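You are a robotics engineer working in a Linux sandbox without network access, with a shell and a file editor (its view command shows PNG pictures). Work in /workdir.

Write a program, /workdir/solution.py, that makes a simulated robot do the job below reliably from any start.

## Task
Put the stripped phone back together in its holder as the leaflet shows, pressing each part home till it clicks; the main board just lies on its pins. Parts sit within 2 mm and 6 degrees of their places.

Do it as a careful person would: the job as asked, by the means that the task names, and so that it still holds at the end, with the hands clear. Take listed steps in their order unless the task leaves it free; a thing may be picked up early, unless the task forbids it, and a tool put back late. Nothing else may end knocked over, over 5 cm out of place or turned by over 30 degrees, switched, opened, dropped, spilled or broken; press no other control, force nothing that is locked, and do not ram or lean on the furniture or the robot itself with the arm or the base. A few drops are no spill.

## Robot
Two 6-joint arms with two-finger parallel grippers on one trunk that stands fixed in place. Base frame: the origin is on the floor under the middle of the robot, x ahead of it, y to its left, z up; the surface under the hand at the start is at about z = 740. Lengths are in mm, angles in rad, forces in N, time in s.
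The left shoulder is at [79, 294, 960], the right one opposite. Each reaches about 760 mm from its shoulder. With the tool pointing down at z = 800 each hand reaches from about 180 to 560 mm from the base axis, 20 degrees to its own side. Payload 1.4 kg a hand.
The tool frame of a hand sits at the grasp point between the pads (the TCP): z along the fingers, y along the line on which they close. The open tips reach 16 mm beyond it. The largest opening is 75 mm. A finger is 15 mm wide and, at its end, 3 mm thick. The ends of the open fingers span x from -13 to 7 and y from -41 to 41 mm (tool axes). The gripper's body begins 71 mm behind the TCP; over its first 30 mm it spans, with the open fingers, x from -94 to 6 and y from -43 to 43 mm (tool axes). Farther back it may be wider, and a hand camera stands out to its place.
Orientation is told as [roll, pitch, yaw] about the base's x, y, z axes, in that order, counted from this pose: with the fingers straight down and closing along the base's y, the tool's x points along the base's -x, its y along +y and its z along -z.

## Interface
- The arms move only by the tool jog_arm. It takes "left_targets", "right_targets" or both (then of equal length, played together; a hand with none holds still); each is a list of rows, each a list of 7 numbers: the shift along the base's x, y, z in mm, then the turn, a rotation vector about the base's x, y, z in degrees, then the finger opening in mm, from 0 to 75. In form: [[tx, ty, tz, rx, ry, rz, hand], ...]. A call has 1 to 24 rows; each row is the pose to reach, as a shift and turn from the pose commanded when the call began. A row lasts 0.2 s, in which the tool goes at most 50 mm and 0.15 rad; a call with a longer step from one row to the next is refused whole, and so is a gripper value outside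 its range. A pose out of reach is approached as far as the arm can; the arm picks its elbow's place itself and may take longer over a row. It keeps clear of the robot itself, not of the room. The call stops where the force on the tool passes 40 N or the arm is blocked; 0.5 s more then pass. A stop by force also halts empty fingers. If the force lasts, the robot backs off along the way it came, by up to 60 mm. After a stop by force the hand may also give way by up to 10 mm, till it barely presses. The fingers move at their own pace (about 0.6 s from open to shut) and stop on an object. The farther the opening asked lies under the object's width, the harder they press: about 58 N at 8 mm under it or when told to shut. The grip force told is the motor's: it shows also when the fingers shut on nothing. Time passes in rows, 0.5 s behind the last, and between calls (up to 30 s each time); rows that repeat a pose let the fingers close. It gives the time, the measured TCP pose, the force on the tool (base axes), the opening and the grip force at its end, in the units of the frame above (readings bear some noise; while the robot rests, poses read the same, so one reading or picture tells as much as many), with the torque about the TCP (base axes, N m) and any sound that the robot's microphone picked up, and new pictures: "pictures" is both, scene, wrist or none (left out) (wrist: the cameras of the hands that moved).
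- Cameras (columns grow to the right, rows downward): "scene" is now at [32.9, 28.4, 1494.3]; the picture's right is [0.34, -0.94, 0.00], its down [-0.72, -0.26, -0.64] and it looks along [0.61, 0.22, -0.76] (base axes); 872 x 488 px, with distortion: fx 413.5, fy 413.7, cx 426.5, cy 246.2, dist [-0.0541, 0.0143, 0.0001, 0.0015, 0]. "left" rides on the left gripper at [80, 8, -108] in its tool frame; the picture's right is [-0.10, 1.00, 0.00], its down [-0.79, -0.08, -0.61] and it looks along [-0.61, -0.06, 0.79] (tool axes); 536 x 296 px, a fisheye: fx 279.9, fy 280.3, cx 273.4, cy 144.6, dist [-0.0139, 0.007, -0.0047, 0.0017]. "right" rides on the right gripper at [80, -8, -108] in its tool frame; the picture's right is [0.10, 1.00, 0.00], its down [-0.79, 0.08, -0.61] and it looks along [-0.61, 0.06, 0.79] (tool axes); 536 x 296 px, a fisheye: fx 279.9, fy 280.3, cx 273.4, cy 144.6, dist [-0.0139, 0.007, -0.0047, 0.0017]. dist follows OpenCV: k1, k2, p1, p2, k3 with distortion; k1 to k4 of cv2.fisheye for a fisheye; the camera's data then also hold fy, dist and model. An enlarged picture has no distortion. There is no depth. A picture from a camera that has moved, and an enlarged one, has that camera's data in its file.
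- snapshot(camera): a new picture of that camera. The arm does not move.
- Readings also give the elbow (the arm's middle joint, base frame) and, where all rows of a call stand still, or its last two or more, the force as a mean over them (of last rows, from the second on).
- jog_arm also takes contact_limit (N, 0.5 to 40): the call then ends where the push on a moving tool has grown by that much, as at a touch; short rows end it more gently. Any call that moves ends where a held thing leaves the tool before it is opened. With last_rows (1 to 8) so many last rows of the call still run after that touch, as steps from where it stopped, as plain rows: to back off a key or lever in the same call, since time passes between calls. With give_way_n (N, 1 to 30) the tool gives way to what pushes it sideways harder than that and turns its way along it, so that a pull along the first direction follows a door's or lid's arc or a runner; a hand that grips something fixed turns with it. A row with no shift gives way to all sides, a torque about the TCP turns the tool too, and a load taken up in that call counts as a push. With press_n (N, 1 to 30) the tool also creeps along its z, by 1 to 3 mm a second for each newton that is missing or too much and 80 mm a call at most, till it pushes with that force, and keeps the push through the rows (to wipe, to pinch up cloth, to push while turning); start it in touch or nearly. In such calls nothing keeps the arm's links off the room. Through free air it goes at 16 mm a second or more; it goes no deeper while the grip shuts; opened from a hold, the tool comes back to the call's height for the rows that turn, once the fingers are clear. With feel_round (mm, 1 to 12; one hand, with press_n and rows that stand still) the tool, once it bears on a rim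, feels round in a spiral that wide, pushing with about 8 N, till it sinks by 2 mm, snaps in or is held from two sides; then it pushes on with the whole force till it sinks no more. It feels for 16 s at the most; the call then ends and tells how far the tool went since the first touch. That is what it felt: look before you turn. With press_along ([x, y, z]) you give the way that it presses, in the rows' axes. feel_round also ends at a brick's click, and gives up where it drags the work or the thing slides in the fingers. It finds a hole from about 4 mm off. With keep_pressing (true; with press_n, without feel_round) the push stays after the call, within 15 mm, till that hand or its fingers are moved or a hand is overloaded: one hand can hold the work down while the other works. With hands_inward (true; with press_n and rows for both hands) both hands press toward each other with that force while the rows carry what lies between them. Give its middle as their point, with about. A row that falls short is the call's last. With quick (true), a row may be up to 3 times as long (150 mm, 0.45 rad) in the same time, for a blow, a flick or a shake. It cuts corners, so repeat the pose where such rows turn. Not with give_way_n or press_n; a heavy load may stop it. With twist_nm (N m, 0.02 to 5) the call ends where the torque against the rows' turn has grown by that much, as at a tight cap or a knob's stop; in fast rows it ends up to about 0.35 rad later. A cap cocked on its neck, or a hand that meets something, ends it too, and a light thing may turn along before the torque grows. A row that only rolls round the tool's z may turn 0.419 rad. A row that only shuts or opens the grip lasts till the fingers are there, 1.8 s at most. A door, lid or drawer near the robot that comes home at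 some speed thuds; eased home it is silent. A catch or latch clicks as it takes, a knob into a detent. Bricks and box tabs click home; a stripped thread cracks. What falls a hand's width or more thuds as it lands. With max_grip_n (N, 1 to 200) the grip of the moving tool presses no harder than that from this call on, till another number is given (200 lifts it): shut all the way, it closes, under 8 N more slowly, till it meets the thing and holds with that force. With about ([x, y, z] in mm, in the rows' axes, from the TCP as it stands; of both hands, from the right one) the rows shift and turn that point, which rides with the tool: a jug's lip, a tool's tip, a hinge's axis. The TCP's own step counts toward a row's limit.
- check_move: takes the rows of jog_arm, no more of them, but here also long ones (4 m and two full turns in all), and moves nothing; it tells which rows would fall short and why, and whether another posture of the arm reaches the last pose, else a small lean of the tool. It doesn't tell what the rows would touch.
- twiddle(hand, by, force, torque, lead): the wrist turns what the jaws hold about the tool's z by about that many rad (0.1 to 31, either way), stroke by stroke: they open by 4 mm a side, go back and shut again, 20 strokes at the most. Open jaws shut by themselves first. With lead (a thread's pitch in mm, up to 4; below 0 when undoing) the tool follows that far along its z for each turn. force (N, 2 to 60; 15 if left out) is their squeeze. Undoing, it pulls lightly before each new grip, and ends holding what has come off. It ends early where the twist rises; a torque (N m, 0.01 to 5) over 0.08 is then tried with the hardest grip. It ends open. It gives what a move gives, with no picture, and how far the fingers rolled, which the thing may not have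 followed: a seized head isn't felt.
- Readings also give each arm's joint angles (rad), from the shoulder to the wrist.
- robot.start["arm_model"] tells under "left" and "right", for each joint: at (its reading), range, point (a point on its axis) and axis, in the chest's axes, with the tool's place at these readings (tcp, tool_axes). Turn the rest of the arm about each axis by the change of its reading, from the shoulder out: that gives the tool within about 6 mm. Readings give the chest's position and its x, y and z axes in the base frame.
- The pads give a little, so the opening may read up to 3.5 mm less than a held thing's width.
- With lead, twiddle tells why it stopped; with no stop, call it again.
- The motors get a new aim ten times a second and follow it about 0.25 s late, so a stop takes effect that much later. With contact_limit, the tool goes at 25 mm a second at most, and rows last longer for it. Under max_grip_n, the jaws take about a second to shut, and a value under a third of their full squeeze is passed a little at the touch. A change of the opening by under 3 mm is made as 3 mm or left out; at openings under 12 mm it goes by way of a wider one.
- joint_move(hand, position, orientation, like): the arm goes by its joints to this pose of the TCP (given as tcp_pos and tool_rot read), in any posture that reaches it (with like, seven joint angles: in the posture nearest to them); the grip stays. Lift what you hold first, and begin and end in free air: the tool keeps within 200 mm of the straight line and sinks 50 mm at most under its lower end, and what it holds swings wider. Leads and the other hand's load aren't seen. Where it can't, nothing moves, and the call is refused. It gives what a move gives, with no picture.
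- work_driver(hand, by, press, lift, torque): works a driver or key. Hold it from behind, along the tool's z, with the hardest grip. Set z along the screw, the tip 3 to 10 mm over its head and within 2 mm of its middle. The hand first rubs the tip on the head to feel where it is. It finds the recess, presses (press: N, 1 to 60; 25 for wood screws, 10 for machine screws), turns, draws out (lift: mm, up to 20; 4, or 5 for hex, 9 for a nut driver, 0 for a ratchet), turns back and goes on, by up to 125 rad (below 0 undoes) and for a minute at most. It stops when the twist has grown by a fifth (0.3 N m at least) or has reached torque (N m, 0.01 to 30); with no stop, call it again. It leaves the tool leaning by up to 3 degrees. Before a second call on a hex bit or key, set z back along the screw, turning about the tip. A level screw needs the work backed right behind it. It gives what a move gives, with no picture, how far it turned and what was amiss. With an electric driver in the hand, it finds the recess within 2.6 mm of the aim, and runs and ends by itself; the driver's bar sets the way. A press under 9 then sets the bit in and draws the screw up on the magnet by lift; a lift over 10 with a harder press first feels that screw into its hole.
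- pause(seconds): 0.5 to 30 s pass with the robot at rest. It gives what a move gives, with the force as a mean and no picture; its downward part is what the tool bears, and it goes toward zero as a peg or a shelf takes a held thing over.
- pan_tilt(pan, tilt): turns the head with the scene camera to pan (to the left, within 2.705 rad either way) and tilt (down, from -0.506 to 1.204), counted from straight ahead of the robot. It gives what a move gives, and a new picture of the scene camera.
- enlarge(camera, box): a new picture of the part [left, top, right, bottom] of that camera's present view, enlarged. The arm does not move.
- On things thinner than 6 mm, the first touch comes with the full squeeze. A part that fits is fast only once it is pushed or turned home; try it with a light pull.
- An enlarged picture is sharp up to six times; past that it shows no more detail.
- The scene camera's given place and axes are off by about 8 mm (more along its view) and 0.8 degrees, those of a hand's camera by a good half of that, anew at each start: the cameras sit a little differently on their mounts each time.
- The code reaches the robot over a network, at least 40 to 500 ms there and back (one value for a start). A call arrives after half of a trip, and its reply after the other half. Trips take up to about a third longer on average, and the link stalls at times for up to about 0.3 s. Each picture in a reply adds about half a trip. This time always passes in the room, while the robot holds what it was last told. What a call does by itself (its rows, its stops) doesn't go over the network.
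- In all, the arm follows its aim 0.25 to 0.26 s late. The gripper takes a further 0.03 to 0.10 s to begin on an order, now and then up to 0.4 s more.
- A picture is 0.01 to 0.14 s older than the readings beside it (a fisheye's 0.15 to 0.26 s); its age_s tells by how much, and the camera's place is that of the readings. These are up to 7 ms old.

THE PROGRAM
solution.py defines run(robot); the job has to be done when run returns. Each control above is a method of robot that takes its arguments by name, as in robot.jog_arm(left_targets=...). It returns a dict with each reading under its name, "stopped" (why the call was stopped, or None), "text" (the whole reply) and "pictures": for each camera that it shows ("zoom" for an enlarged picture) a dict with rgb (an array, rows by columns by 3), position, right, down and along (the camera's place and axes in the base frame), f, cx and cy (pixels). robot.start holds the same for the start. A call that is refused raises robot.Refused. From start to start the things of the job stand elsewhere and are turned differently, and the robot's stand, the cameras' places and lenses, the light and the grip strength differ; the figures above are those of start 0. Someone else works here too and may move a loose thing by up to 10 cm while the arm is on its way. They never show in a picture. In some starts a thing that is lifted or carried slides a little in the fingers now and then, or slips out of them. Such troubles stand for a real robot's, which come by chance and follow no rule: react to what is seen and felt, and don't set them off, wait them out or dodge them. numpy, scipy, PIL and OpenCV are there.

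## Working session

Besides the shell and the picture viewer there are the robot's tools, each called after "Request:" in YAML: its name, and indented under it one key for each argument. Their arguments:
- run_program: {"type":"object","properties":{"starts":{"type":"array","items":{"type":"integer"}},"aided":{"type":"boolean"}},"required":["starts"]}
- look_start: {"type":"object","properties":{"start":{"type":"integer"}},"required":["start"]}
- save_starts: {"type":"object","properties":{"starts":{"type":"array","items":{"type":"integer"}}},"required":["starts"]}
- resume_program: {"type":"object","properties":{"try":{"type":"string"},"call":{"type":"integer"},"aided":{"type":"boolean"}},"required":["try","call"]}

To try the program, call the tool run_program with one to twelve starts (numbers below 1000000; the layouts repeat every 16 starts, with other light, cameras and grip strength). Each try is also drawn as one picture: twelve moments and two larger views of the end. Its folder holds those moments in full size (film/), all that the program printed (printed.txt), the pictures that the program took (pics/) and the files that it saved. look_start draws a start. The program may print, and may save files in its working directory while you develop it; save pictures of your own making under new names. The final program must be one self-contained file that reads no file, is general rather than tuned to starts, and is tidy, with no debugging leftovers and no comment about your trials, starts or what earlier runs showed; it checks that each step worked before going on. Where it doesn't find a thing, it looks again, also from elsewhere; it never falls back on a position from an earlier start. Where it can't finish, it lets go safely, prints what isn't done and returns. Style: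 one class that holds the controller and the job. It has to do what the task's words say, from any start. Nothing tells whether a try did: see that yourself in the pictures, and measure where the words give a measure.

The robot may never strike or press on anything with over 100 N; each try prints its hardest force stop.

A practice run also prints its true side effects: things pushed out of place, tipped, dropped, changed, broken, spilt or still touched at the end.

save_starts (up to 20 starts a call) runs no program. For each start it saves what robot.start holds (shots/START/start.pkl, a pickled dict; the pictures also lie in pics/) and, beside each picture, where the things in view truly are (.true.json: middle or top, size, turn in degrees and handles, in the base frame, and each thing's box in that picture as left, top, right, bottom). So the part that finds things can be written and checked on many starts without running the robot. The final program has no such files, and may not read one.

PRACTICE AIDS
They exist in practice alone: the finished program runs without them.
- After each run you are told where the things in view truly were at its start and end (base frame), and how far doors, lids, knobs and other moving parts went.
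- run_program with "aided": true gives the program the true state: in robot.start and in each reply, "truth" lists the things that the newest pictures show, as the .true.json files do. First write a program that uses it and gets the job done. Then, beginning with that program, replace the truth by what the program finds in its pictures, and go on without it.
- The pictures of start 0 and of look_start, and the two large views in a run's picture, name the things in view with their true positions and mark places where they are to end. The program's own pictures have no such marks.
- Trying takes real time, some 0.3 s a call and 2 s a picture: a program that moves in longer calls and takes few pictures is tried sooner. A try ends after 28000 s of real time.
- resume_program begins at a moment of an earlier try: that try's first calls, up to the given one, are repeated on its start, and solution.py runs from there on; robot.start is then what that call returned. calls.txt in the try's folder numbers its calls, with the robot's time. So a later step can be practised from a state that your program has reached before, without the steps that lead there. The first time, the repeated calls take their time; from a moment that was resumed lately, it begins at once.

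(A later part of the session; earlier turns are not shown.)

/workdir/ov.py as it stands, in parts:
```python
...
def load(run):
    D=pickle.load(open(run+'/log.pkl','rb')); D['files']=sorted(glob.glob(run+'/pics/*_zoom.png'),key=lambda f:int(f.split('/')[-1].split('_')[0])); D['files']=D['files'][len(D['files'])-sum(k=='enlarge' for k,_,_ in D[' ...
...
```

```bash
cd /workdir && cat dev.py x0.py ev.sh st.py lg.py ed.py
```

```text
import pickle, time, base64, traceback
CHECKPOINT = ''
np.set_printoptions(precision=2, suppress=True, linewidth=200)
NAMES = {'main board': 'main board', 'shield': 'processor shield', 'camera': 'camera unit', 'earpiece': 'earpiece unit', 'charging port': 'charging port unit',
         'loudspeaker': 'loudspeaker unit', 'motor': 'vibration motor', 'battery': 'slim battery', 'back cover': 'back cover'}


class Counting:
    def __init__(s, robot):
        s.r = robot; s.start = robot.start; s.Refused = robot.Refused; s.calls = 0; s.zooms = 0; s.truth = {}; s.log = []; s.real = []
    def __getattr__(s, k):
        def call(**kw):
            t = time.time(); r = getattr(s.r, k)(**kw); s.real.append(time.time() - t); s.calls += 1; s.zooms += k == 'enlarge'
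            for t in r.get('truth') or []: s.truth[t['name']] = t
            s.log.append((k, kw, {a: b for a, b in r.items() if a != 'pictures'}))
            return r
        return call


def fmt(w):
    if isinstance(w, tuple): return '(' + ' '.join(map(fmt, w)) + ')'
    if isinstance(w, np.ndarray) and w.shape == (6,): return '[' + ' '.join(f'{v:.1f}' for v in w * [1, 1, 1, 57.3, 57.3, 57.3]) + ']'
    if isinstance(w, (float, np.floating)): return f'{w:.2f}'
    return str(w)


class Dev(PhoneAssembly):
    def __init__(s, robot):
        s.fits = []; s.t0 = time.time(); s.moves = []; s.cks = {}; s.extra = []
        if CHECKPOINT:
            s.__dict__.update(pickle.loads(base64.b64decode(CHECKPOINT))); s.robot = Counting(robot); s.robot.calls = s.call0
            if s.__dict__.get('plan') and s.plan.arm.load and np.allclose(s.plan.arm.load.goal, PARTS[s.plan.arm.load.name].seat): s.plan.arm.load.goal = PARTS[s.plan.arm.load.name].seat
        else: super().__init__(Counting(robot))
    def keep(s):
        d = {k: v for k, v in s.__dict__.items() if k not in ('robot', 'fits', 't0', 'moves', 'cks', 'extra')}
        d['reading'] = {k: v for k, v in s.reading.items() if k != 'pictures'}; d['call0'] = s.robot.calls
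        s.cks[s.robot.calls] = pickle.dumps(d)
    def true(s, name):
        t = s.robot.truth.get(NAMES[name]); return ('true', t['centre'], t['yaw'], t.get('tilt'), t['foot_top_z']) if t else ''
    def note(s, *w):
        print(f'[{s.robot.calls} {s.reading["time"]:.0f}s]', *map(fmt, w))
    def next_step(s, name):
        s.keep(); s.note('-- step', name); super().next_step(name)
    def match(s, view, name, others, guess, *priors):
        r = super().match(view, name, others, guess, *priors); prior = r.prior
        keys = {id(HOLDER.model): 'holder', id(FINGER): 'finger', id(PALM): 'palm', **{id(p.model): n for n, p in PARTS.items()}}
        s.fits.append(dict(n=s.robot.zooms - 1, call=s.robot.calls, name=name, others=[(keys[id(m)], p) for m, p in others], guess=guess, prior=prior, place=r.place, share=r.share))
        s.note(f'    fit#{len(s.fits) - 1}', (name or 'H') + ('' if prior is priors[0] else ' WIDE'), r.share, r.count, twist_of(inv(guess) @ r.place), 'sd', np.sqrt(np.diag(r.spread))[:3])
        return r
    def nudge(s, arm, step):
        before = s.joints(arm); fr = arm.friction.copy()
        super().nudge(arm, step)
        s.moves.append((arm.name, step, s.joints(arm) - before, fr, s.robot.calls))
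    def take(s, reading):
        super().take(reading)
        if reading.get('heard'): s.note('HEARD', reading['heard'])
        if reading.get('stopped'): s.note('STOPPED', reading['stopped'], [s.width(a) for a in s.arms])
    def line_up(s, arm, held, goal, weights, tolerance, above=0.0):
        c = s.robot.calls
        try: super().line_up(arm, held, goal, weights, tolerance, above)
        finally: s.note('  lined', s.robot.calls - c, s.offset(arm, held, goal))
    def make_plan(s, name):
        t = time.process_time(); p = super().make_plan(name)
        s.note('PLAN', name, p.arm.name, round(np.degrees(p.turn)), round(np.degrees(p.lean)), p.total, 'from', twist_of(p.start), 'to', twist_of(p.goal), 'cpu', time.process_time() - t); return p
    def close_on(s, arm, name):
        try: super().close_on(arm, name)
        finally: s.note('  gripped', [(r[arm.name + '_opening'], r[arm.name + '_gripper_force']) for _, _, r in s.robot.log[-2:]], s.offset(arm, inv(s.plan.tool) @ s.plan.frame, s.places[name] @ s.plan.frame))
    def touch_down(s, arm, held, goal, shake=True):
        super().touch_down(arm, held, goal, shake); s.note('  down', s.offset(arm, held, goal), s.reading[arm.name + '_contact_force'])
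    def look_over(s, arm, name):
        v = super().look_over(arm, name)
        if arm.load: s.note('  seen', s.offset(arm, arm.load.place, PARTS[name].seat), s.true(name))
        return v
    def inspect(s, arm, name):
        super().inspect(arm, name); s.note('  INSPECTED', twist_of(inv(PARTS[name].seat) @ s.places[name]), s.astray(name, s.places[name]), s.true(name))
    def play(s, arm, path, opening=None, **o):
        super().play(arm, path, opening, **o)
        f = s.reading.get(arm.name + '_mean force')
        if f and f[2] > 12: s.note('  force', f, ((arm.command - arm.angles) * 1e3).round().astype(int).tolist())
    def calibrate(s, arm):
        super().calibrate(arm); s.note('CALIBRATED', s.state[:4], (s.state[arm.offsets] * 1e3).round().astype(int).tolist(), s.state[arm.slack])
    def find(s, name):
        super().find(name); s.note('FOUND', name, twist_of(s.places[name]), s.true(name))
    def save(s):
        s.keep()
        pickle.dump(dict(fits=s.fits, moves=s.moves, log=s.robot.log, state=s.state, extra=s.extra, cks=s.cks, real=s.robot.real), open('log.pkl', 'wb'))
        print('calls', s.robot.calls, 'zooms', s.robot.zooms, 'sim', s.reading['time'], 'real', round(time.time() - s.t0), 'cpu', round(time.process_time()))


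def run(robot):
    job = Dev(robot)
    try: job.run()
    except Exception: traceback.print_exc(file=__import__('sys').stdout)
    finally: job.save()
#!/bin/sh
# ev.sh run from to : events between calls, without holder fits
awk -v a=$2 -v b=$3 '{ if (match($0,/^\[[0-9]+/)) n=substr($0,2,RLENGTH-1)+0; if (n>=a && n<=b) print }' runs/$1/printed.txt | grep -v -- "-- step" | sed 's/ sd \[.*//; s/cpu .*//; s/ [0-9]*s\] */] /'
# per part: calls used, presses, troubles
import sys,re,glob
for r in sorted(glob.glob('runs/'+sys.argv[1]+'*')):
    L=open(r+'/printed.txt').read().splitlines(); out=[];cur=None;n=0
    for l in L:
        m=re.match(r'\[(\d+) ',l); n=int(m[1]) if m else n
        m=re.search(r'-- step (.*)',l)
        if m and (not cur or cur['name']!=m[1]): cur=dict(name=m[1],a=n,ev=''); out.append(cur)
        if not cur: continue
        cur['b']=n
        for k,c in (('gripped','G'),('  down','d'),('INSPECTED','i'),('HEARD snap','!'),('HEARD pop','<pop>'),('HEARD thud','<thud>'),('STOPPED','S'),('WIDE','w'),('slipped','<slip>'),('line up','<line>'),('not where','<lost>'),('not clear','<unclear>'),('guides','<guides>'),('squarely','<square>'),('out of reach','<reach>'),('FOUND','F')):
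            if k in l: cur['ev']+=c
    print(r[5:],L[-2][:30] if len(L)>1 else '', L[-1]); print('   ',' | '.join(f"{c['name'].split()[-1][:5]} {c['a']}+{c['b']-c['a']} {c['ev'][:70]}" for c in out))
import pickle,sys,numpy as np
np.set_printoptions(precision=1,suppress=True,linewidth=220)
D=pickle.load(open('runs/'+sys.argv[1]+'/log.pkl','rb')); a,b=int(sys.argv[2]),int(sys.argv[3]); h=sys.argv[4]
c0=min(D['cks'])
for i in range(a,b+1):
    k,kw,r=D['log'][i-1-c0]
    if k!='jog_arm': print(i,k,kw); continue
    t=kw.get(h+'_targets')
    print(i,round(r['time'],1),'rows',len(t) if t else None,np.array(t[-1]) if t else '',{x:y for x,y in kw.items() if 'targets' not in x},'pos',np.array(r[h+'_tcp_pos']),'rot',np.degrees(r[h+'_tool_rot']),'F',r[h+'_contact_force'],'open',r[h+'_opening'],r[h+'_gripper_force'],r.get('heard') or '',r.get('stopped') or '', 'real %.1f'%D['real'][i-1-c0])
def sub(f,a,b):
    s=open(f).read(); assert s.count(a)==1,(f,a,s.count(a)); open(f,'w').write(s.replace(a,b))
def between(f,a,b,new):
    s=open(f).read(); i=s.index(a); k=s.index(b,i) if b else len(s); open(f,'w').write(s[:i]+new+s[k:])
```

View /workdir/start0/pics/000_scene.png

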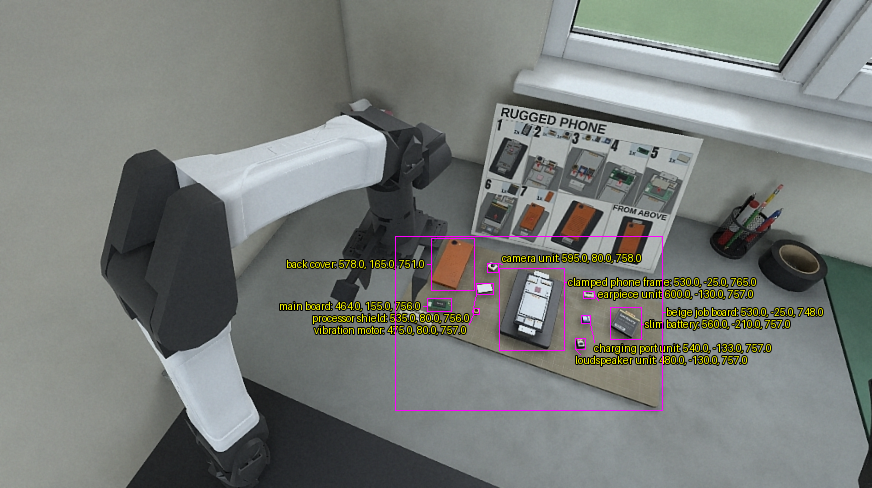

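```bash
cd /workdir && python3 st.py 022; ls runs/022_start14 | head -20; grep PLAN runs/022_start2/printed.txt | cut -c1-170
```

```text
022_start0 Given up: the motor does not g calls 389 zooms 63 sim 641.9 real 1160 cpu 102
    earpi 0+70 Gddid! | camer 72+63 GddddSid! | port 137+71 Gdwdi!d | motor 210+179 Gww<reach><reach>dG<square><lost>F<reach>FGddid<lost>di<lost>F<lost>F<
022_start13 The phone is back together. calls 1045 zooms 92 sim 1525.9 real 2517 cpu 96
    earpi 0+66 Gddid! | camer 68+42 Gddid! | port 113+571 G<reach><reach>d<line><line><line><line><line><lost>FG<lost>ww<line>dS | motor 686+100 GddidididiG<lost><reach>dd! | louds 788+52 Gww<lost>ddwid! | board 842+35 Gdi | shiel 877+70 Gdwddid! | batte 949+48 Gddid! | cover 999+44 GdGdd!
022_start14 Given up: the shield does not  calls 589 zooms 93 sim 1140.2 real 1936 cpu 115
    earpi 0+73 Gddid! | camer 75+75 <reach>GdddidSd!S | port 150+61 GddSid! | motor 213+112 GddidididiGddid! | louds 327+38 Gddwid! | board 366+24 Gdi | shiel 390+198 Gdwwdww<unclear>ddwiG<square><lost>F<lost>F<lost>F<lost>F<lost>FG<squa
022_start15 Given up: the motor does not g calls 1050 zooms 57 sim 1504.1 real 2965 cpu 205
    earpi 0+64 Gddid! | camer 66+44 Gddid! | port 112+60 Gddid! | motor 175+874 Gd<line><line>d<line><lost>F<line><line><line>S<line><line><line>S<lin
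022_start2 The phone is back together. calls 539 zooms 73 sim 1016.8 real 1792 cpu 66
    earpi 0+67 G<unclear>ddid! | camer 69+51 Gddid! | port 122+39 Gddid! | motor 163+166 GddidiG<square>G<lost>d<lost>dGddid! | louds 332+42 Gddwid! | board 376+28 Gdi | shiel 404+43 Gdwdid! | batte 449+51 Gdd! | cover 500+37 Gdd!
022_start3 The phone is back together. calls 540 zooms 63 sim 777.2 real 1445 cpu 61
    earpi 0+82 Gddid! | camer 84+44 Gdwdid! | port 131+37 Gddid! | motor 170+87 GddwiG<square>G<square>G<square>d! | louds 259+33 Gddid! | board 294+107 Gdddi | shiel 401+50 Gddid! | batte 453+39 Gddid! | cover 494+44 Gdd!
022_start4 Given up: the main board does  calls 555 zooms 69 sim 889.8 real 1651 cpu 64
    earpi 0+74 Gddid! | camer 76+36 Gddid! | port 114+65 G<reach><reach>dGddid! | motor 181+64 Gww<unclear>wddididid! | louds 247+36 Gddid! | board 285+269 G<reach><reach>dG<reach><reach>dGd<lost><lost>dG<reach><reach>dG<reach
022_start8 Given up: the motor does not g calls 497 zooms 76 sim 843.0 real 1540 cpu 85
    earpi 0+73 Gddid! | camer 75+59 Gddddid! | port 136+40 Gddid! | motor 178+318 GdddwidwidwiGddiGddidwiGddwiG<square>di<lost>FG<square><lost>F<lost>Fd
calls.txt
film
film.png
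log.pkl
pics
printed.txt
solution.py
[30 75s] PLAN earpiece right 0 30 0.79 from [104.6 69.7 -22.5 0.0 0.0 15.0] to [13.0 53.5 0.0 0.0 0.0 0.0] cpu 1.21
[69 146s] PLAN camera left 0 38 0.99 from [-105.4 64.6 -22.5 0.0 0.0 -15.0] to [-15.0 51.0 0.0 0.0 0.0 0.0] cpu 1.24
[122 244s] PLAN charging port right 0 10 0.26 from [107.7 10.1 -22.5 -0.0 -0.0 -67.5] to [0.0 -52.0 0.0 0.0 0.0 0.0] cpu 0.64
[163 325s] PLAN motor left 270 18 0.47 from [-105.0 -55.2 -22.5 -0.0 -0.0 -0.0] to [-17.5 -52.0 0.0 0.0 0.0 0.0] cpu 0.93
[206 408s] PLAN motor right 90 34 0.89 from [-19.9 -51.9 0.8 0.2 18.4 0.1] to [-17.5 -52.0 0.0 0.0 0.0 0.0] cpu 1.94
[225 448s] PLAN motor right 90 26 0.69 from [-22.8 -52.5 1.1 -0.3 18.5 0.1] to [-17.5 -52.0 0.0 0.0 0.0 0.0] cpu 1.70
[289 566s] PLAN motor right 90 10 0.26 from [-23.6 -53.9 0.9 0.0 0.0 -0.1] to [-17.5 -52.0 0.0 0.0 0.0 0.0] cpu 0.71
[332 641s] PLAN loudspeaker right 270 -34 -0.30 from [105.4 -50.4 -22.5 -0.0 0.0 22.5] to [17.5 -51.0 0.0 0.0 0.0 0.0] cpu 0.10
[366 700s] PLAN loudspeaker right 270 -34 -0.09 from [18.4 -50.0 2.9 10.2 -7.8 -0.8] to [17.5 -51.0 0.0 0.0 0.0 0.0] cpu 0.50
[376 722s] PLAN main board left 0 34 0.96 from [-180.2 -66.5 -22.5 -0.0 0.0 7.5] to [0.0 28.0 2.4 0.0 0.0 0.0] cpu 1.37
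[404 772s] PLAN shield right 0 34 0.89 from [-104.4 6.0 -22.5 -0.0 -0.0 30.0] to [0.0 28.0 4.0 0.0 0.0 0.0] cpu 1.55
[449 861s] PLAN battery right 0 18 0.47 from [184.8 28.8 -22.5 0.0 0.0 -15.0] to [0.0 -13.0 0.0 0.0 0.0 0.0] cpu 0.79
[500 942s] PLAN back cover left 0 26 0.68 from [-190.0 47.5 -30.5 -0.0 -0.0 -0.0] to [0.0 0.0 0.0 0.0 0.0 0.0] cpu 0.48
```

```bash
cd /workdir && ./ev.sh 022_start14 388 500 | cut -c1-200
```

```text
[390] fit#80 H 0.92 450 [-0.1 0.0 0.3 0.2 -0.0 0.0]
[390] fit#81 main board 0.81 138 [0.0 0.1 -1.1 -0.9 0.2 -0.2]
[390] INSPECTED [-0.0 0.1 -0.1 -0.9 0.2 0.3] (0.22 0.37) (true [558.0, -75.0, 781.0] -90.00 0 [779.0, 783.0])
[390] PLAN shield right 0 30 0.79 from [-105.6 6.0 -22.5 0.0 0.0 30.0] to [0.0 28.0 4.0 0.0 0.0 0.0] 
[393] fit#82 shield 0.94 154 [-0.5 -1.4 0.7 0.3 0.2 1.9]
[394] lined 1 [-0.8 3.9 14.3 1.1 0.1 -1.0]
[397] lined 3 [-0.2 -0.4 -0.0 0.5 -0.3 0.2]
[400] gripped [(29.5, 7.2), (29.2, 21.3)] [-0.3 -0.1 0.2 0.5 -0.3 0.4]
[403] fit#83 H 0.80 359 [1.3 1.0 -0.1 0.1 -0.0 -0.2]
[403] fit#84 shield 0.78 92 [0.2 0.6 1.2 0.4 -4.9 0.5]
[406] fit#85 shield 0.80 130 [0.1 1.4 0.8 1.9 -4.6 0.2]
[406] seen [-7.3 6.7 20.8 4.0 -3.3 1.0] (true [564.0, -68.0, 804.0] -89.00 5 [801.0, 808.0])
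[410] lined 4 [-1.1 2.2 5.8 0.9 -1.2 -0.4]
[412] fit#86 H 0.83 329 [-1.6 -0.7 -0.2 -0.1 -0.0 0.1]
[412] fit#87 shield 0.85 101 [0.0 -1.1 0.6 -1.4 -0.5 0.1]
[412] seen [0.7 1.8 8.6 -0.4 -1.6 -0.6] (true [560.0, -76.0, 792.0] -91.00 2 [789.0, 794.0])
[418] lined 6 [-0.8 1.4 4.3 -0.5 -1.7 0.6]
[419] down [0.1 0.5 -0.4 -1.1 -2.2 0.5] [-8.6, -5.5, 7.3]
[421] fit#88 H 0.78 333 [0.5 0.3 -0.3 0.0 -0.0 -0.1]
[421] fit#89 shield WIDE 0.95 64 [0.0 -0.3 -1.2 12.8 0.6 0.6]
[424] fit#90 shield WIDE 0.80 114 [0.2 -0.8 0.4 1.1 -0.8 -0.3]
[424] seen [-1.3 1.6 8.1 0.8 -2.8 0.3] (true [561.0, -74.0, 790.0] -90.00 2 [788.0, 793.0])
[426] fit#91 H 0.82 368 [-0.7 -0.4 0.8 -0.0 0.1 0.1]
[426] fit#92 shield 0.79 87 [0.0 -0.2 0.2 -1.0 0.5 -0.1]
[426] seen [-1.0 2.0 7.7 -0.1 -2.3 0.2] (true [561.0, -74.0, 790.0] -90.00 2 [788.0, 793.0])
[431] lined 5 [-0.5 1.7 5.0 -0.9 -0.7 -0.6]
[432] down [0.4 -0.1 0.4 -1.5 -1.2 -0.5] [-4.3, -2.2, 5.7]
[434] fit#93 H 0.80 346 [0.7 0.2 -0.6 0.0 -0.0 0.0]
[434] fit#94 shield WIDE 0.88 65 [0.0 0.4 -1.7 12.4 0.4 0.2]
[437] fit#95 shield WIDE 0.82 107 [0.2 0.1 2.1 33.6 0.0 -0.5]
With the shield: it is not clear how it sits in the fingers.
[440] fit#96 H 0.82 358 [0.1 0.2 0.5 -0.1 0.0 -0.1]
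[440] fit#97 shield 0.99 82 [-0.1 0.1 -0.2 0.6 -0.1 0.2]
[440] seen [-2.9 1.9 11.9 1.7 0.4 -0.0] (true [561.0, -72.0, 795.0] -90.00 2 [792.0, 797.0])
[441] lined 1 [-1.3 1.6 6.6 1.7 -0.2 -0.6]
[443] fit#98 H 0.80 343 [-0.9 -0.4 -0.3 0.1 0.0 0.1]
[443] fit#99 shield 0.77 98 [-0.1 0.1 0.0 -0.9 0.5 0.4]
[443] seen [-0.7 2.2 9.0 0.9 0.2 -0.2] (true [561.0, -74.0, 792.0] -91.00 1 [790.0, 794.0])
[445] lined 2 [-0.8 1.9 5.5 0.6 0.5 -0.1]
[446] down [0.1 0.0 0.5 -0.2 0.0 0.0] [-3.7, -1.6, 6.8]
[448] fit#100 H 0.81 330 [0.6 0.2 -0.0 -0.1 -0.0 -0.1]
[448] fit#101 shield 0.83 92 [0.0 0.1 -0.1 0.0 0.3 0.3]
[448] seen [-0.9 0.2 2.4 0.0 0.3 0.4] (true [559.0, -74.0, 785.0] -90.00 1 [783.0, 787.0])
[449] down [-0.8 0.0 0.7 -0.1 -0.0 0.4] [-5.2, -2.1, 7.1]
[450] force [-7.14, -2.85, 18.7] [0, 122, 55, 65, -6, -5]
[451] force [-4.26, -1.35, 21.89] [-3, 140, 68, 80, -13, -7]
[455] fit#102 H 0.81 437 [0.1 0.9 0.3 0.1 0.1 -0.0]
[455] fit#103 shield WIDE 0.95 87 [-0.6 -3.2 -0.4 11.8 -2.7 14.7]
[455] INSPECTED [-1.3 -2.4 0.6 11.9 -2.6 15.2] (6.75 3.46) (true [555.0, -74.0, 784.0] -74.00 11 [780.0, 789.0])
[455] PLAN shield right 270 -6 -0.04 from [-1.3 25.6 4.6 3.8 17.1 -163.9] to [0.0 28.0 4.0 0.0 0.0 0.0] 
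[458] fit#104 shield 0.92 106 [0.3 0.7 1.2 1.7 -1.4 1.4]
[459] lined 1 [5.0 0.1 13.4 0.4 -1.9 -1.4]
[460] lined 1 [-1.1 -0.6 -0.4 0.2 -1.0 -0.4]
[465] gripped [(24.1, 0.0), (24.1, 0.1)] [9.5 0.3 16.0 0.6 -3.0 -0.6]
With the shield: the fingers did not take it squarely.
[465] PLAN shield right 270 -34 -0.30 from [-1.4 25.0 5.2 10.0 -1.6 16.6] to [0.0 28.0 4.0 0.0 0.0 0.0] 
[469] fit#105 shield 0.26 66 [3.5 -0.5 -0.7 0.3 1.0 -1.2]
[470] fit#106 shield 0.61 61 [-0.1 -0.1 1.5 -3.8 -9.6 -1.3]
[470] fit#107 shield 0.64 67 [-3.7 1.0 3.5 3.7 11.1 1.8]
[470] fit#108 shield 0.50 48 [1.5 1.0 -2.5 -11.2 -0.6 -6.9]
With the shield: it is not where it was.
[473] fit#109 H 0.69 309 [1.4 -9.5 9.4 -0.3 0.4 -0.5]
[473] FOUND shield [192.0 30.0 -16.0 0.0 0.0 -15.0] (true [566.0, -74.0, 784.0] -80.00 13 [780.0, 788.0])
[473] PLAN shield right 270 -6 0.21 from [192.0 30.0 -16.0 0.0 0.0 -15.0] to [0.0 28.0 4.0 0.0 0.0 0.0] 
[476] fit#110 shield 0.46 111 [-3.5 3.1 10.7 -3.2 1.4 -1.6]
[476] fit#111 shield 0.60 77 [-0.9 6.2 -1.8 -2.4 -0.2 -1.0]
[476] fit#112 shield 0.38 89 [-2.5 1.4 5.2 -3.9 -1.8 -1.5]
With the shield: it is not where it was.
[479] fit#113 H 0.69 311 [1.4 -9.4 9.2 -0.2 0.4 -0.5]
[479] FOUND shield [180.1 33.5 -16.0 0.0 0.0 -15.0] (true [566.0, -74.0, 784.0] -80.00 13 [780.0, 788.0])
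[479] PLAN shield right 270 -6 0.21 from [180.1 33.5 -16.0 0.0 0.0 -15.0] to [0.0 28.0 4.0 0.0 0.0 0.0] 
[482] fit#114 shield 0.50 106 [-4.4 -0.2 5.8 -7.0 -2.1 -1.4]
[482] fit#115 shield 0.53 100 [-1.7 1.8 -1.8 1.8 -1.7 -1.0]
[482] fit#116 shield 0.47 73 [2.0 3.1 9.2 2.6 11.5 -2.5]
With the shield: it is not where it was.
[485] fit#117 H 0.70 309 [1.4 -9.5 9.5 -0.3 0.4 -0.5]
[485] FOUND shield [-1.4 25.0 6.4 0.0 0.0 16.4] (true [566.0, -74.0, 784.0] -80.00 13 [780.0, 788.0])
[485] PLAN shield right 0 30 0.79 from [-1.4 25.0 6.4 0.0 0.0 16.4] to [0.0 28.0 4.0 0.0 0.0 0.0] 
[488] fit#118 shield 0.33 52 [0.3 1.4 -1.3 -3.9 -7.4 2.1]
[488] fit#119 shield 0.88 16 [-4.5 -1.0 -6.7 -12.0 -12.4 1.3]
[488] PLAN shield right 90 42 4.92 from [16.3 55.1 0.1 -18.2 -2.9 -71.8] to [0.0 28.0 4.0 0.0 0.0 0.0] 
[491] fit#120 shield 0.33 79 [0.1 1.4 -0.7 0.1 -3.1 3.5]
[492] fit#121 shield 0.33 84 [-2.1 -0.7 -3.2 -13.2 0.6 -3.8]
[492] fit#122 shield 0.37 101 [-3.7 -0.2 -2.1 -10.4 6.9 -5.5]
[492] fit#123 shield 0.00 0 [0.0 0.0 0.0 -0.0 -0.0 -0.0]
With the shield: it is not where it was.
[495] fit#124 H 0.69 309 [1.4 -9.5 9.5 -0.3 0.4 -0.5]
[495] FOUND shield [184.9 6.2 -16.0 0.0 0.0 -15.0] (true [566.0, -74.0, 784.0] -80.00 13 [780.0, 788.0])
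[495] PLAN shield right 270 -6 0.20 from [184.9 6.2 -16.0 0.0 0.0 -15.0] to [0.0 28.0 4.0 0.0 0.0 0.0] 
[498] fit#125 shield 0.44 105 [-3.8 3.7 7.3 9.6 5.7 -1.0]
[498] fit#126 shield 0.36 109 [-5.7 6.1 0.4 -6.0 2.5 0.5]
[498] fit#127 shield 0.00 0 [0.0 0.0 0.0 -0.0 -0.0 -0.0]
With the shield: it is not where it was.
```

```bash
cd /workdir && ./ev.sh 022_start15 172 300 | cut -c1-200
```

```text
[172] HEARD snap
[172] force [2.25, 1.35, 16.1] [0, 108, 29, -10, 29, 0]
[175] PLAN motor left 90 -34 0.14 from [-104.4 -55.8 -22.5 0.0 0.0 -0.0] to [-17.5 -52.0 0.0 0.0 0.0 0.0] 
[179] fit#34 motor 1.00 95 [0.6 -2.7 0.1 -0.0 -0.0 0.1]
[180] lined 1 [3.9 0.7 9.0 0.3 -1.3 -0.4]
[183] lined 3 [0.2 -0.7 -0.1 4.2 -0.5 0.2]
[186] gripped [(10.9, 21.0), (10.9, 20.6)] [-0.1 -1.0 -0.1 4.2 -0.4 0.1]
[189] fit#35 H 0.74 238 [1.7 -0.4 0.3 -0.1 -0.2 0.2]
[189] fit#36 motor 0.83 82 [0.0 -0.0 -0.1 -0.3 0.8 -0.0]
[189] seen [-0.0 2.8 11.6 0.8 0.4 -0.4] (true [481.0, -8.0, 791.0] -90.00 1 [788.0, 794.0])
[193] lined 4 [0.0 -0.0 0.9 -3.5 -0.7 2.5]
[195] fit#37 H 0.74 321 [-0.7 0.0 -0.3 0.2 0.1 0.1]
[195] fit#38 motor 0.89 80 [-0.0 -0.0 0.4 -0.1 0.5 -0.0]
[195] seen [0.3 -0.3 3.5 -4.0 -0.3 2.4] (true [478.0, -8.0, 783.0] -87.00 4 [780.0, 787.0])
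[210] lined 15 [1.0 2.0 6.2 -7.1 0.8 -3.4]
[211] down [4.2 -0.7 2.3 -11.2 -1.7 -2.1] [-5.0, 2.3, 6.3]
[213] fit#39 H 0.68 278 [0.7 -0.9 -0.3 -0.6 0.0 0.1]
[213] fit#40 motor 0.83 81 [-0.0 -0.1 0.4 0.0 -0.1 -0.0]
[213] seen [2.7 1.1 3.9 -11.7 -1.7 -1.4] (true [480.0, -10.0, 783.0] -90.00 12 [779.0, 788.0])
[216] fit#41 H 0.75 316 [-0.7 0.7 0.1 0.1 0.0 0.0]
[216] fit#42 motor 0.88 81 [-0.2 0.1 -0.3 1.0 2.0 0.0]
[216] seen [2.5 1.9 8.6 -12.9 0.6 -0.0] (true [482.0, -11.0, 788.0] -89.00 14 [784.0, 793.0])
[246] lined 30 [-1.8 -7.5 1.8 -9.9 -3.7 -24.8]
With the motor: the hand does not line up.
[249] fit#43 H 0.82 277 [0.6 -0.4 0.3 -0.1 -0.0 -0.0]
[249] fit#44 motor 0.91 80 [0.1 0.0 0.6 -0.1 3.1 -0.0]
[249] seen [-3.1 -1.0 17.6 -2.2 1.7 1.9] (true [477.0, -4.0, 798.0] -91.00 5 [794.0, 802.0])
[276] lined 27 [-1.1 -0.6 -0.1 0.6 -3.8 2.4]
[278] fit#45 H 0.72 294 [-2.2 1.1 -2.3 -0.0 0.0 0.2]
[278] fit#46 motor 0.82 80 [0.1 -0.0 0.4 -0.1 -0.4 -0.0]
[278] seen [2.0 1.5 3.3 0.7 -5.7 2.0] (true [480.0, -9.0, 783.0] -91.00 4 [780.0, 786.0])
```

```bash
cd /workdir && python3 - <<'E'
import pickle,numpy as np
np.set_printoptions(precision=3,suppress=True,linewidth=220)
D=pickle.load(open('runs/022_start15/log.pkl','rb'))
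for m in D['moves']:
    if 176<m[4]<280: print(m[4],m[0],(m[1]*1e3).round().astype(int),(m[2]*1e3).round().astype(int), np.array(D['log'][m[4]-1][2]['left_joint angles']), D['log'][m[4]-1][2]['left_contact_force'])
print(D['log'][200][2]['text'])
E
```

```text
180 left [11  3  0 -6 -8  8] [11  8  0 -4 -5  3] [0.213 0.848 0.    1.677 0.422 0.981 1.733] [2.0, -1.2, -2.3]
182 left [ 4  0  0  7  7 11] [ 4  0  0 11 14 12] [0.236 0.85  0.    1.676 0.442 1.054 1.759] [-0.5, -0.1, -0.3]
183 left [ 0  0  0 -5 -8  4] [ 1  0  0 -7 -7  4] [0.237 0.85  0.    1.676 0.435 1.047 1.763] [-1.1, -1.2, -0.1]
191 left [  0   7   0   0 -13  22] [ -5  28   0  -2 -33  25] [0.417 0.887 0.    1.501 0.494 1.04  2.023] [-5.5, 2.6, 2.9]
192 left [  0 -15   0   0   4  11] [-2  1 -7  9 -2  0] [0.415 0.888 0.    1.494 0.503 1.038 2.023] [-6.3, 4.0, 2.6]
193 left [  0 -12   0  -7   0 -21] [ 0  0 -7  8 -1 -2] [0.415 0.888 0.    1.487 0.511 1.037 2.021] [-5.8, 2.0, 1.5]
196 left [  0  -9   0  -5   6 -22] [-2  0 -2  4  0 -2] [0.412 0.89  0.    1.485 0.517 1.037 2.021] [-7.6, 1.9, 2.8]
197 left [  0  -6   0  -9   0 -18] [ 0  2 -1  7 -6  0] [0.412 0.892 0.    1.484 0.524 1.031 2.021] [-5.0, 1.0, 1.0]
198 left [  0  -5   0 -13   0 -22] [ 0  2 -6  8 -1  0] [0.412 0.894 0.    1.478 0.532 1.03  2.021] [-5.3, 1.3, 1.7]
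199 left [  0  -5   0 -14   1 -25] [  0   3 -15  11   0   0] [0.412 0.897 0.    1.463 0.543 1.03  2.021] [-8.1, 3.1, 1.6]
200 left [  0   0   0  -6   2 -29] [ -2   9 -14  10  -2   0] [0.41  0.906 0.    1.449 0.553 1.028 2.021] [-5.0, 2.4, 1.6]
201 left [  0  -5   0   0   2 -27] [  0   5 -20  19   0   0] [0.41  0.911 0.    1.429 0.572 1.028 2.021] [-6.7, 2.6, 2.5]
203 left [  0  -4   0   0   5 -21] [  0   5 -26  19  -3   7] [0.41  0.927 0.    1.386 0.614 1.023 1.995] [-7.5, 1.6, 1.6]
206 left [ 0  0  0  0 12  7] [  0   5 -16  27   3  34] [0.408 0.951 0.    1.323 0.702 1.026 1.915] [-7.2, 1.9, 0.6]
207 left [  0   4   0  -9   7 -29] [ -1  23 -12  10 -12   3] [0.407 0.974 0.    1.311 0.712 1.014 1.918] [-2.9, 1.4, 1.2]
235 left [  0 -23   0   0   5 -25] [ -1 -61  50 -32  -8   6] [0.386 1.47  0.    0.3   1.452 0.955 1.292] [0.9, 1.5, 5.2]
236 left [ 0 11  0 12  8 11] [ -4  38 -19   7 -14  26] [0.382 1.508 0.    0.281 1.459 0.941 1.318] [-1.2, -0.6, -0.9]
237 left [  0 -11   0  17  11   2] [ -2 -37  54 -35  12  15] [0.38  1.471 0.    0.335 1.424 0.953 1.333] [-5.4, -0.5, -0.8]
238 left [ 0  0  0 25 -8  0] [ 0  6  4  0 -7  4] [0.38  1.477 0.    0.339 1.424 0.946 1.337] [-4.9, 2.1, 1.5]
239 left [ 0 -6  0 23 -3  0] [  0  26 -41  30   0   0] [0.38  1.503 0.    0.298 1.454 0.946 1.337] [-2.9, 0.8, 0.3]
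240 left [  0 -13   0  17  -3   0] [ -1  -7 -17  14  -2  10] [0.379 1.496 0.    0.281 1.468 0.944 1.347] [-1.3, 0.9, 1.0]
243 left [  0  19   0  -8  15 -18] [ -2  23 -93  13  17   4] [0.37  1.442 0.    0.319 1.435 0.916 1.405] [-2.9, 0.3, 1.4]
246 left [  0   6   0 -19   4 -14] [ 0 14 12 15 -9  5] [0.368 1.449 0.    0.433 1.443 0.888 1.398] [-0.1, 0.8, -1.6]
251 left [  0  21   0 -30  10 -12] [-2  3  4 -7  0  4] [0.394 0.853 0.    1.55  0.435 0.96  2.023] [3.9, -1.1, -0.9]
253 left [  0  16   0 -29   3 -11] [ 0  4  2  9 -4  2] [0.394 0.859 0.    1.562 0.426 0.956 2.023] [-0.2, 0.1, -0.8]
255 left [  0   9   0 -21   8 -10] [0 2 0 7 0 0] [0.394 0.862 0.    1.569 0.405 0.955 2.023] [3.5, -1.5, -0.2]
256 left [  0   7   0 -29   7  -8] [ 0  2  0 10 -4  0] [0.394 0.864 0.    1.569 0.415 0.951 2.023] [2.6, -0.3, -1.5]
258 left [  0   4   0 -29   9  -6] [-1  0  3  3 -3  0] [0.393 0.864 0.    1.581 0.394 0.948 2.023] [2.8, -0.9, -0.6]
260 left [  0   4   0 -24  11  -6] [-1  2  2  5 -1  0] [0.393 0.866 0.    1.583 0.387 0.948 2.023] [2.2, -1.6, -1.6]
262 left [  0   2   0 -22  13  -5] [ 0  0  3  3 -2  0] [0.393 0.866 0.    1.588 0.377 0.944 2.023] [1.8, -1.0, -0.4]
263 left [  0   0   0 -29  13  -4] [0 0 2 0 0 0] [0.393 0.866 0.    1.59  0.377 0.944 2.023] [3.6, -1.0, -2.1]
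265 left [  0   0   0 -18  15  -5] [ 0  0  0 -2  2  0] [0.393 0.866 0.    1.59  0.363 0.944 2.023] [3.5, -1.2, -1.2]
266 left [  0   0   0 -19  13  -5] [ 0  0  0  9 -3  0] [0.393 0.866 0.    1.59  0.372 0.941 2.023] [1.3, -0.3, -0.1]
267 left [  0   0   0 -29  15  -4] [ 0 -2  2 -5  1  0] [0.393 0.864 0.    1.592 0.367 0.942 2.023] [3.0, -1.2, -0.6]
268 left [  0   0   0 -27  15  -3] [0 0 7 0 2 0] [0.393 0.864 0.    1.599 0.367 0.944 2.023] [2.2, -0.8, -1.2]
272 left [  0  -9   0 -27  15   0] [  1 -42  21  -5   0   2] [0.394 0.822 0.    1.644 0.316 0.942 2.025] [-0.1, -0.7, 2.5]
275 left [  0  15   0 -23  10   9] [0 9 0 0 0 0] [0.391 0.838 0.    1.648 0.279 0.942 2.023] [-3.6, 1.0, 2.7]
276 left [  0  10   0 -23   7   9] [ -9  31   0 -26 -15   0] [0.382 0.869 0.    1.648 0.253 0.927 2.023] [-6.0, 1.9, 5.1]
279 left [  0 -15   0  19  10   0] [-12  20 -13  -2 -43   0] [0.365 0.908 0.    1.628 0.227 0.859 2.023] [-9.7, 3.8, 9.8]
time: 304.2
left_tcp_pos: [479.3, -13.2, 808.2]
left_tool_rot: [0.019, 0.584, 1.553]
left_contact_force: [-6.7, 2.6, 2.5]
left_torque: [0.04, -0.2, -0.12]
left_opening: 10.9
left_gripper_force: 20.8
left_joint angles: [0.41, 0.911, 0.0, 1.429, 0.572, 1.028, 2.021]
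left_elbow: [270.0, 209.1, 1121.9]
right_tcp_pos: [297.9, -387.4, 971.8]
right_tool_rot: [-0.021, -0.047, -0.005]
right_contact_force: [-0.6, 0.9, 0.3]
right_torque: [-0.04, -0.02, -0.05]
right_opening: 4.8
right_gripper_force: 0.1
right_joint angles: [-0.298, 0.04, 0.0, 1.81, 1.239, 1.576, -0.293]
right_elbow: [88.8, -308.9, 1223.8]
left joints allow a turn about the tool's z of: [4.189, 0.0]
chest position: [-0.1, 0.0, 960.0]
chest axes: [[1.0, 0.0, 0.0], [0.0, 1.0, 0.0], [0.0, 0.0, 1.0]]
head pan, tilt: [0.0, 0.969]
```

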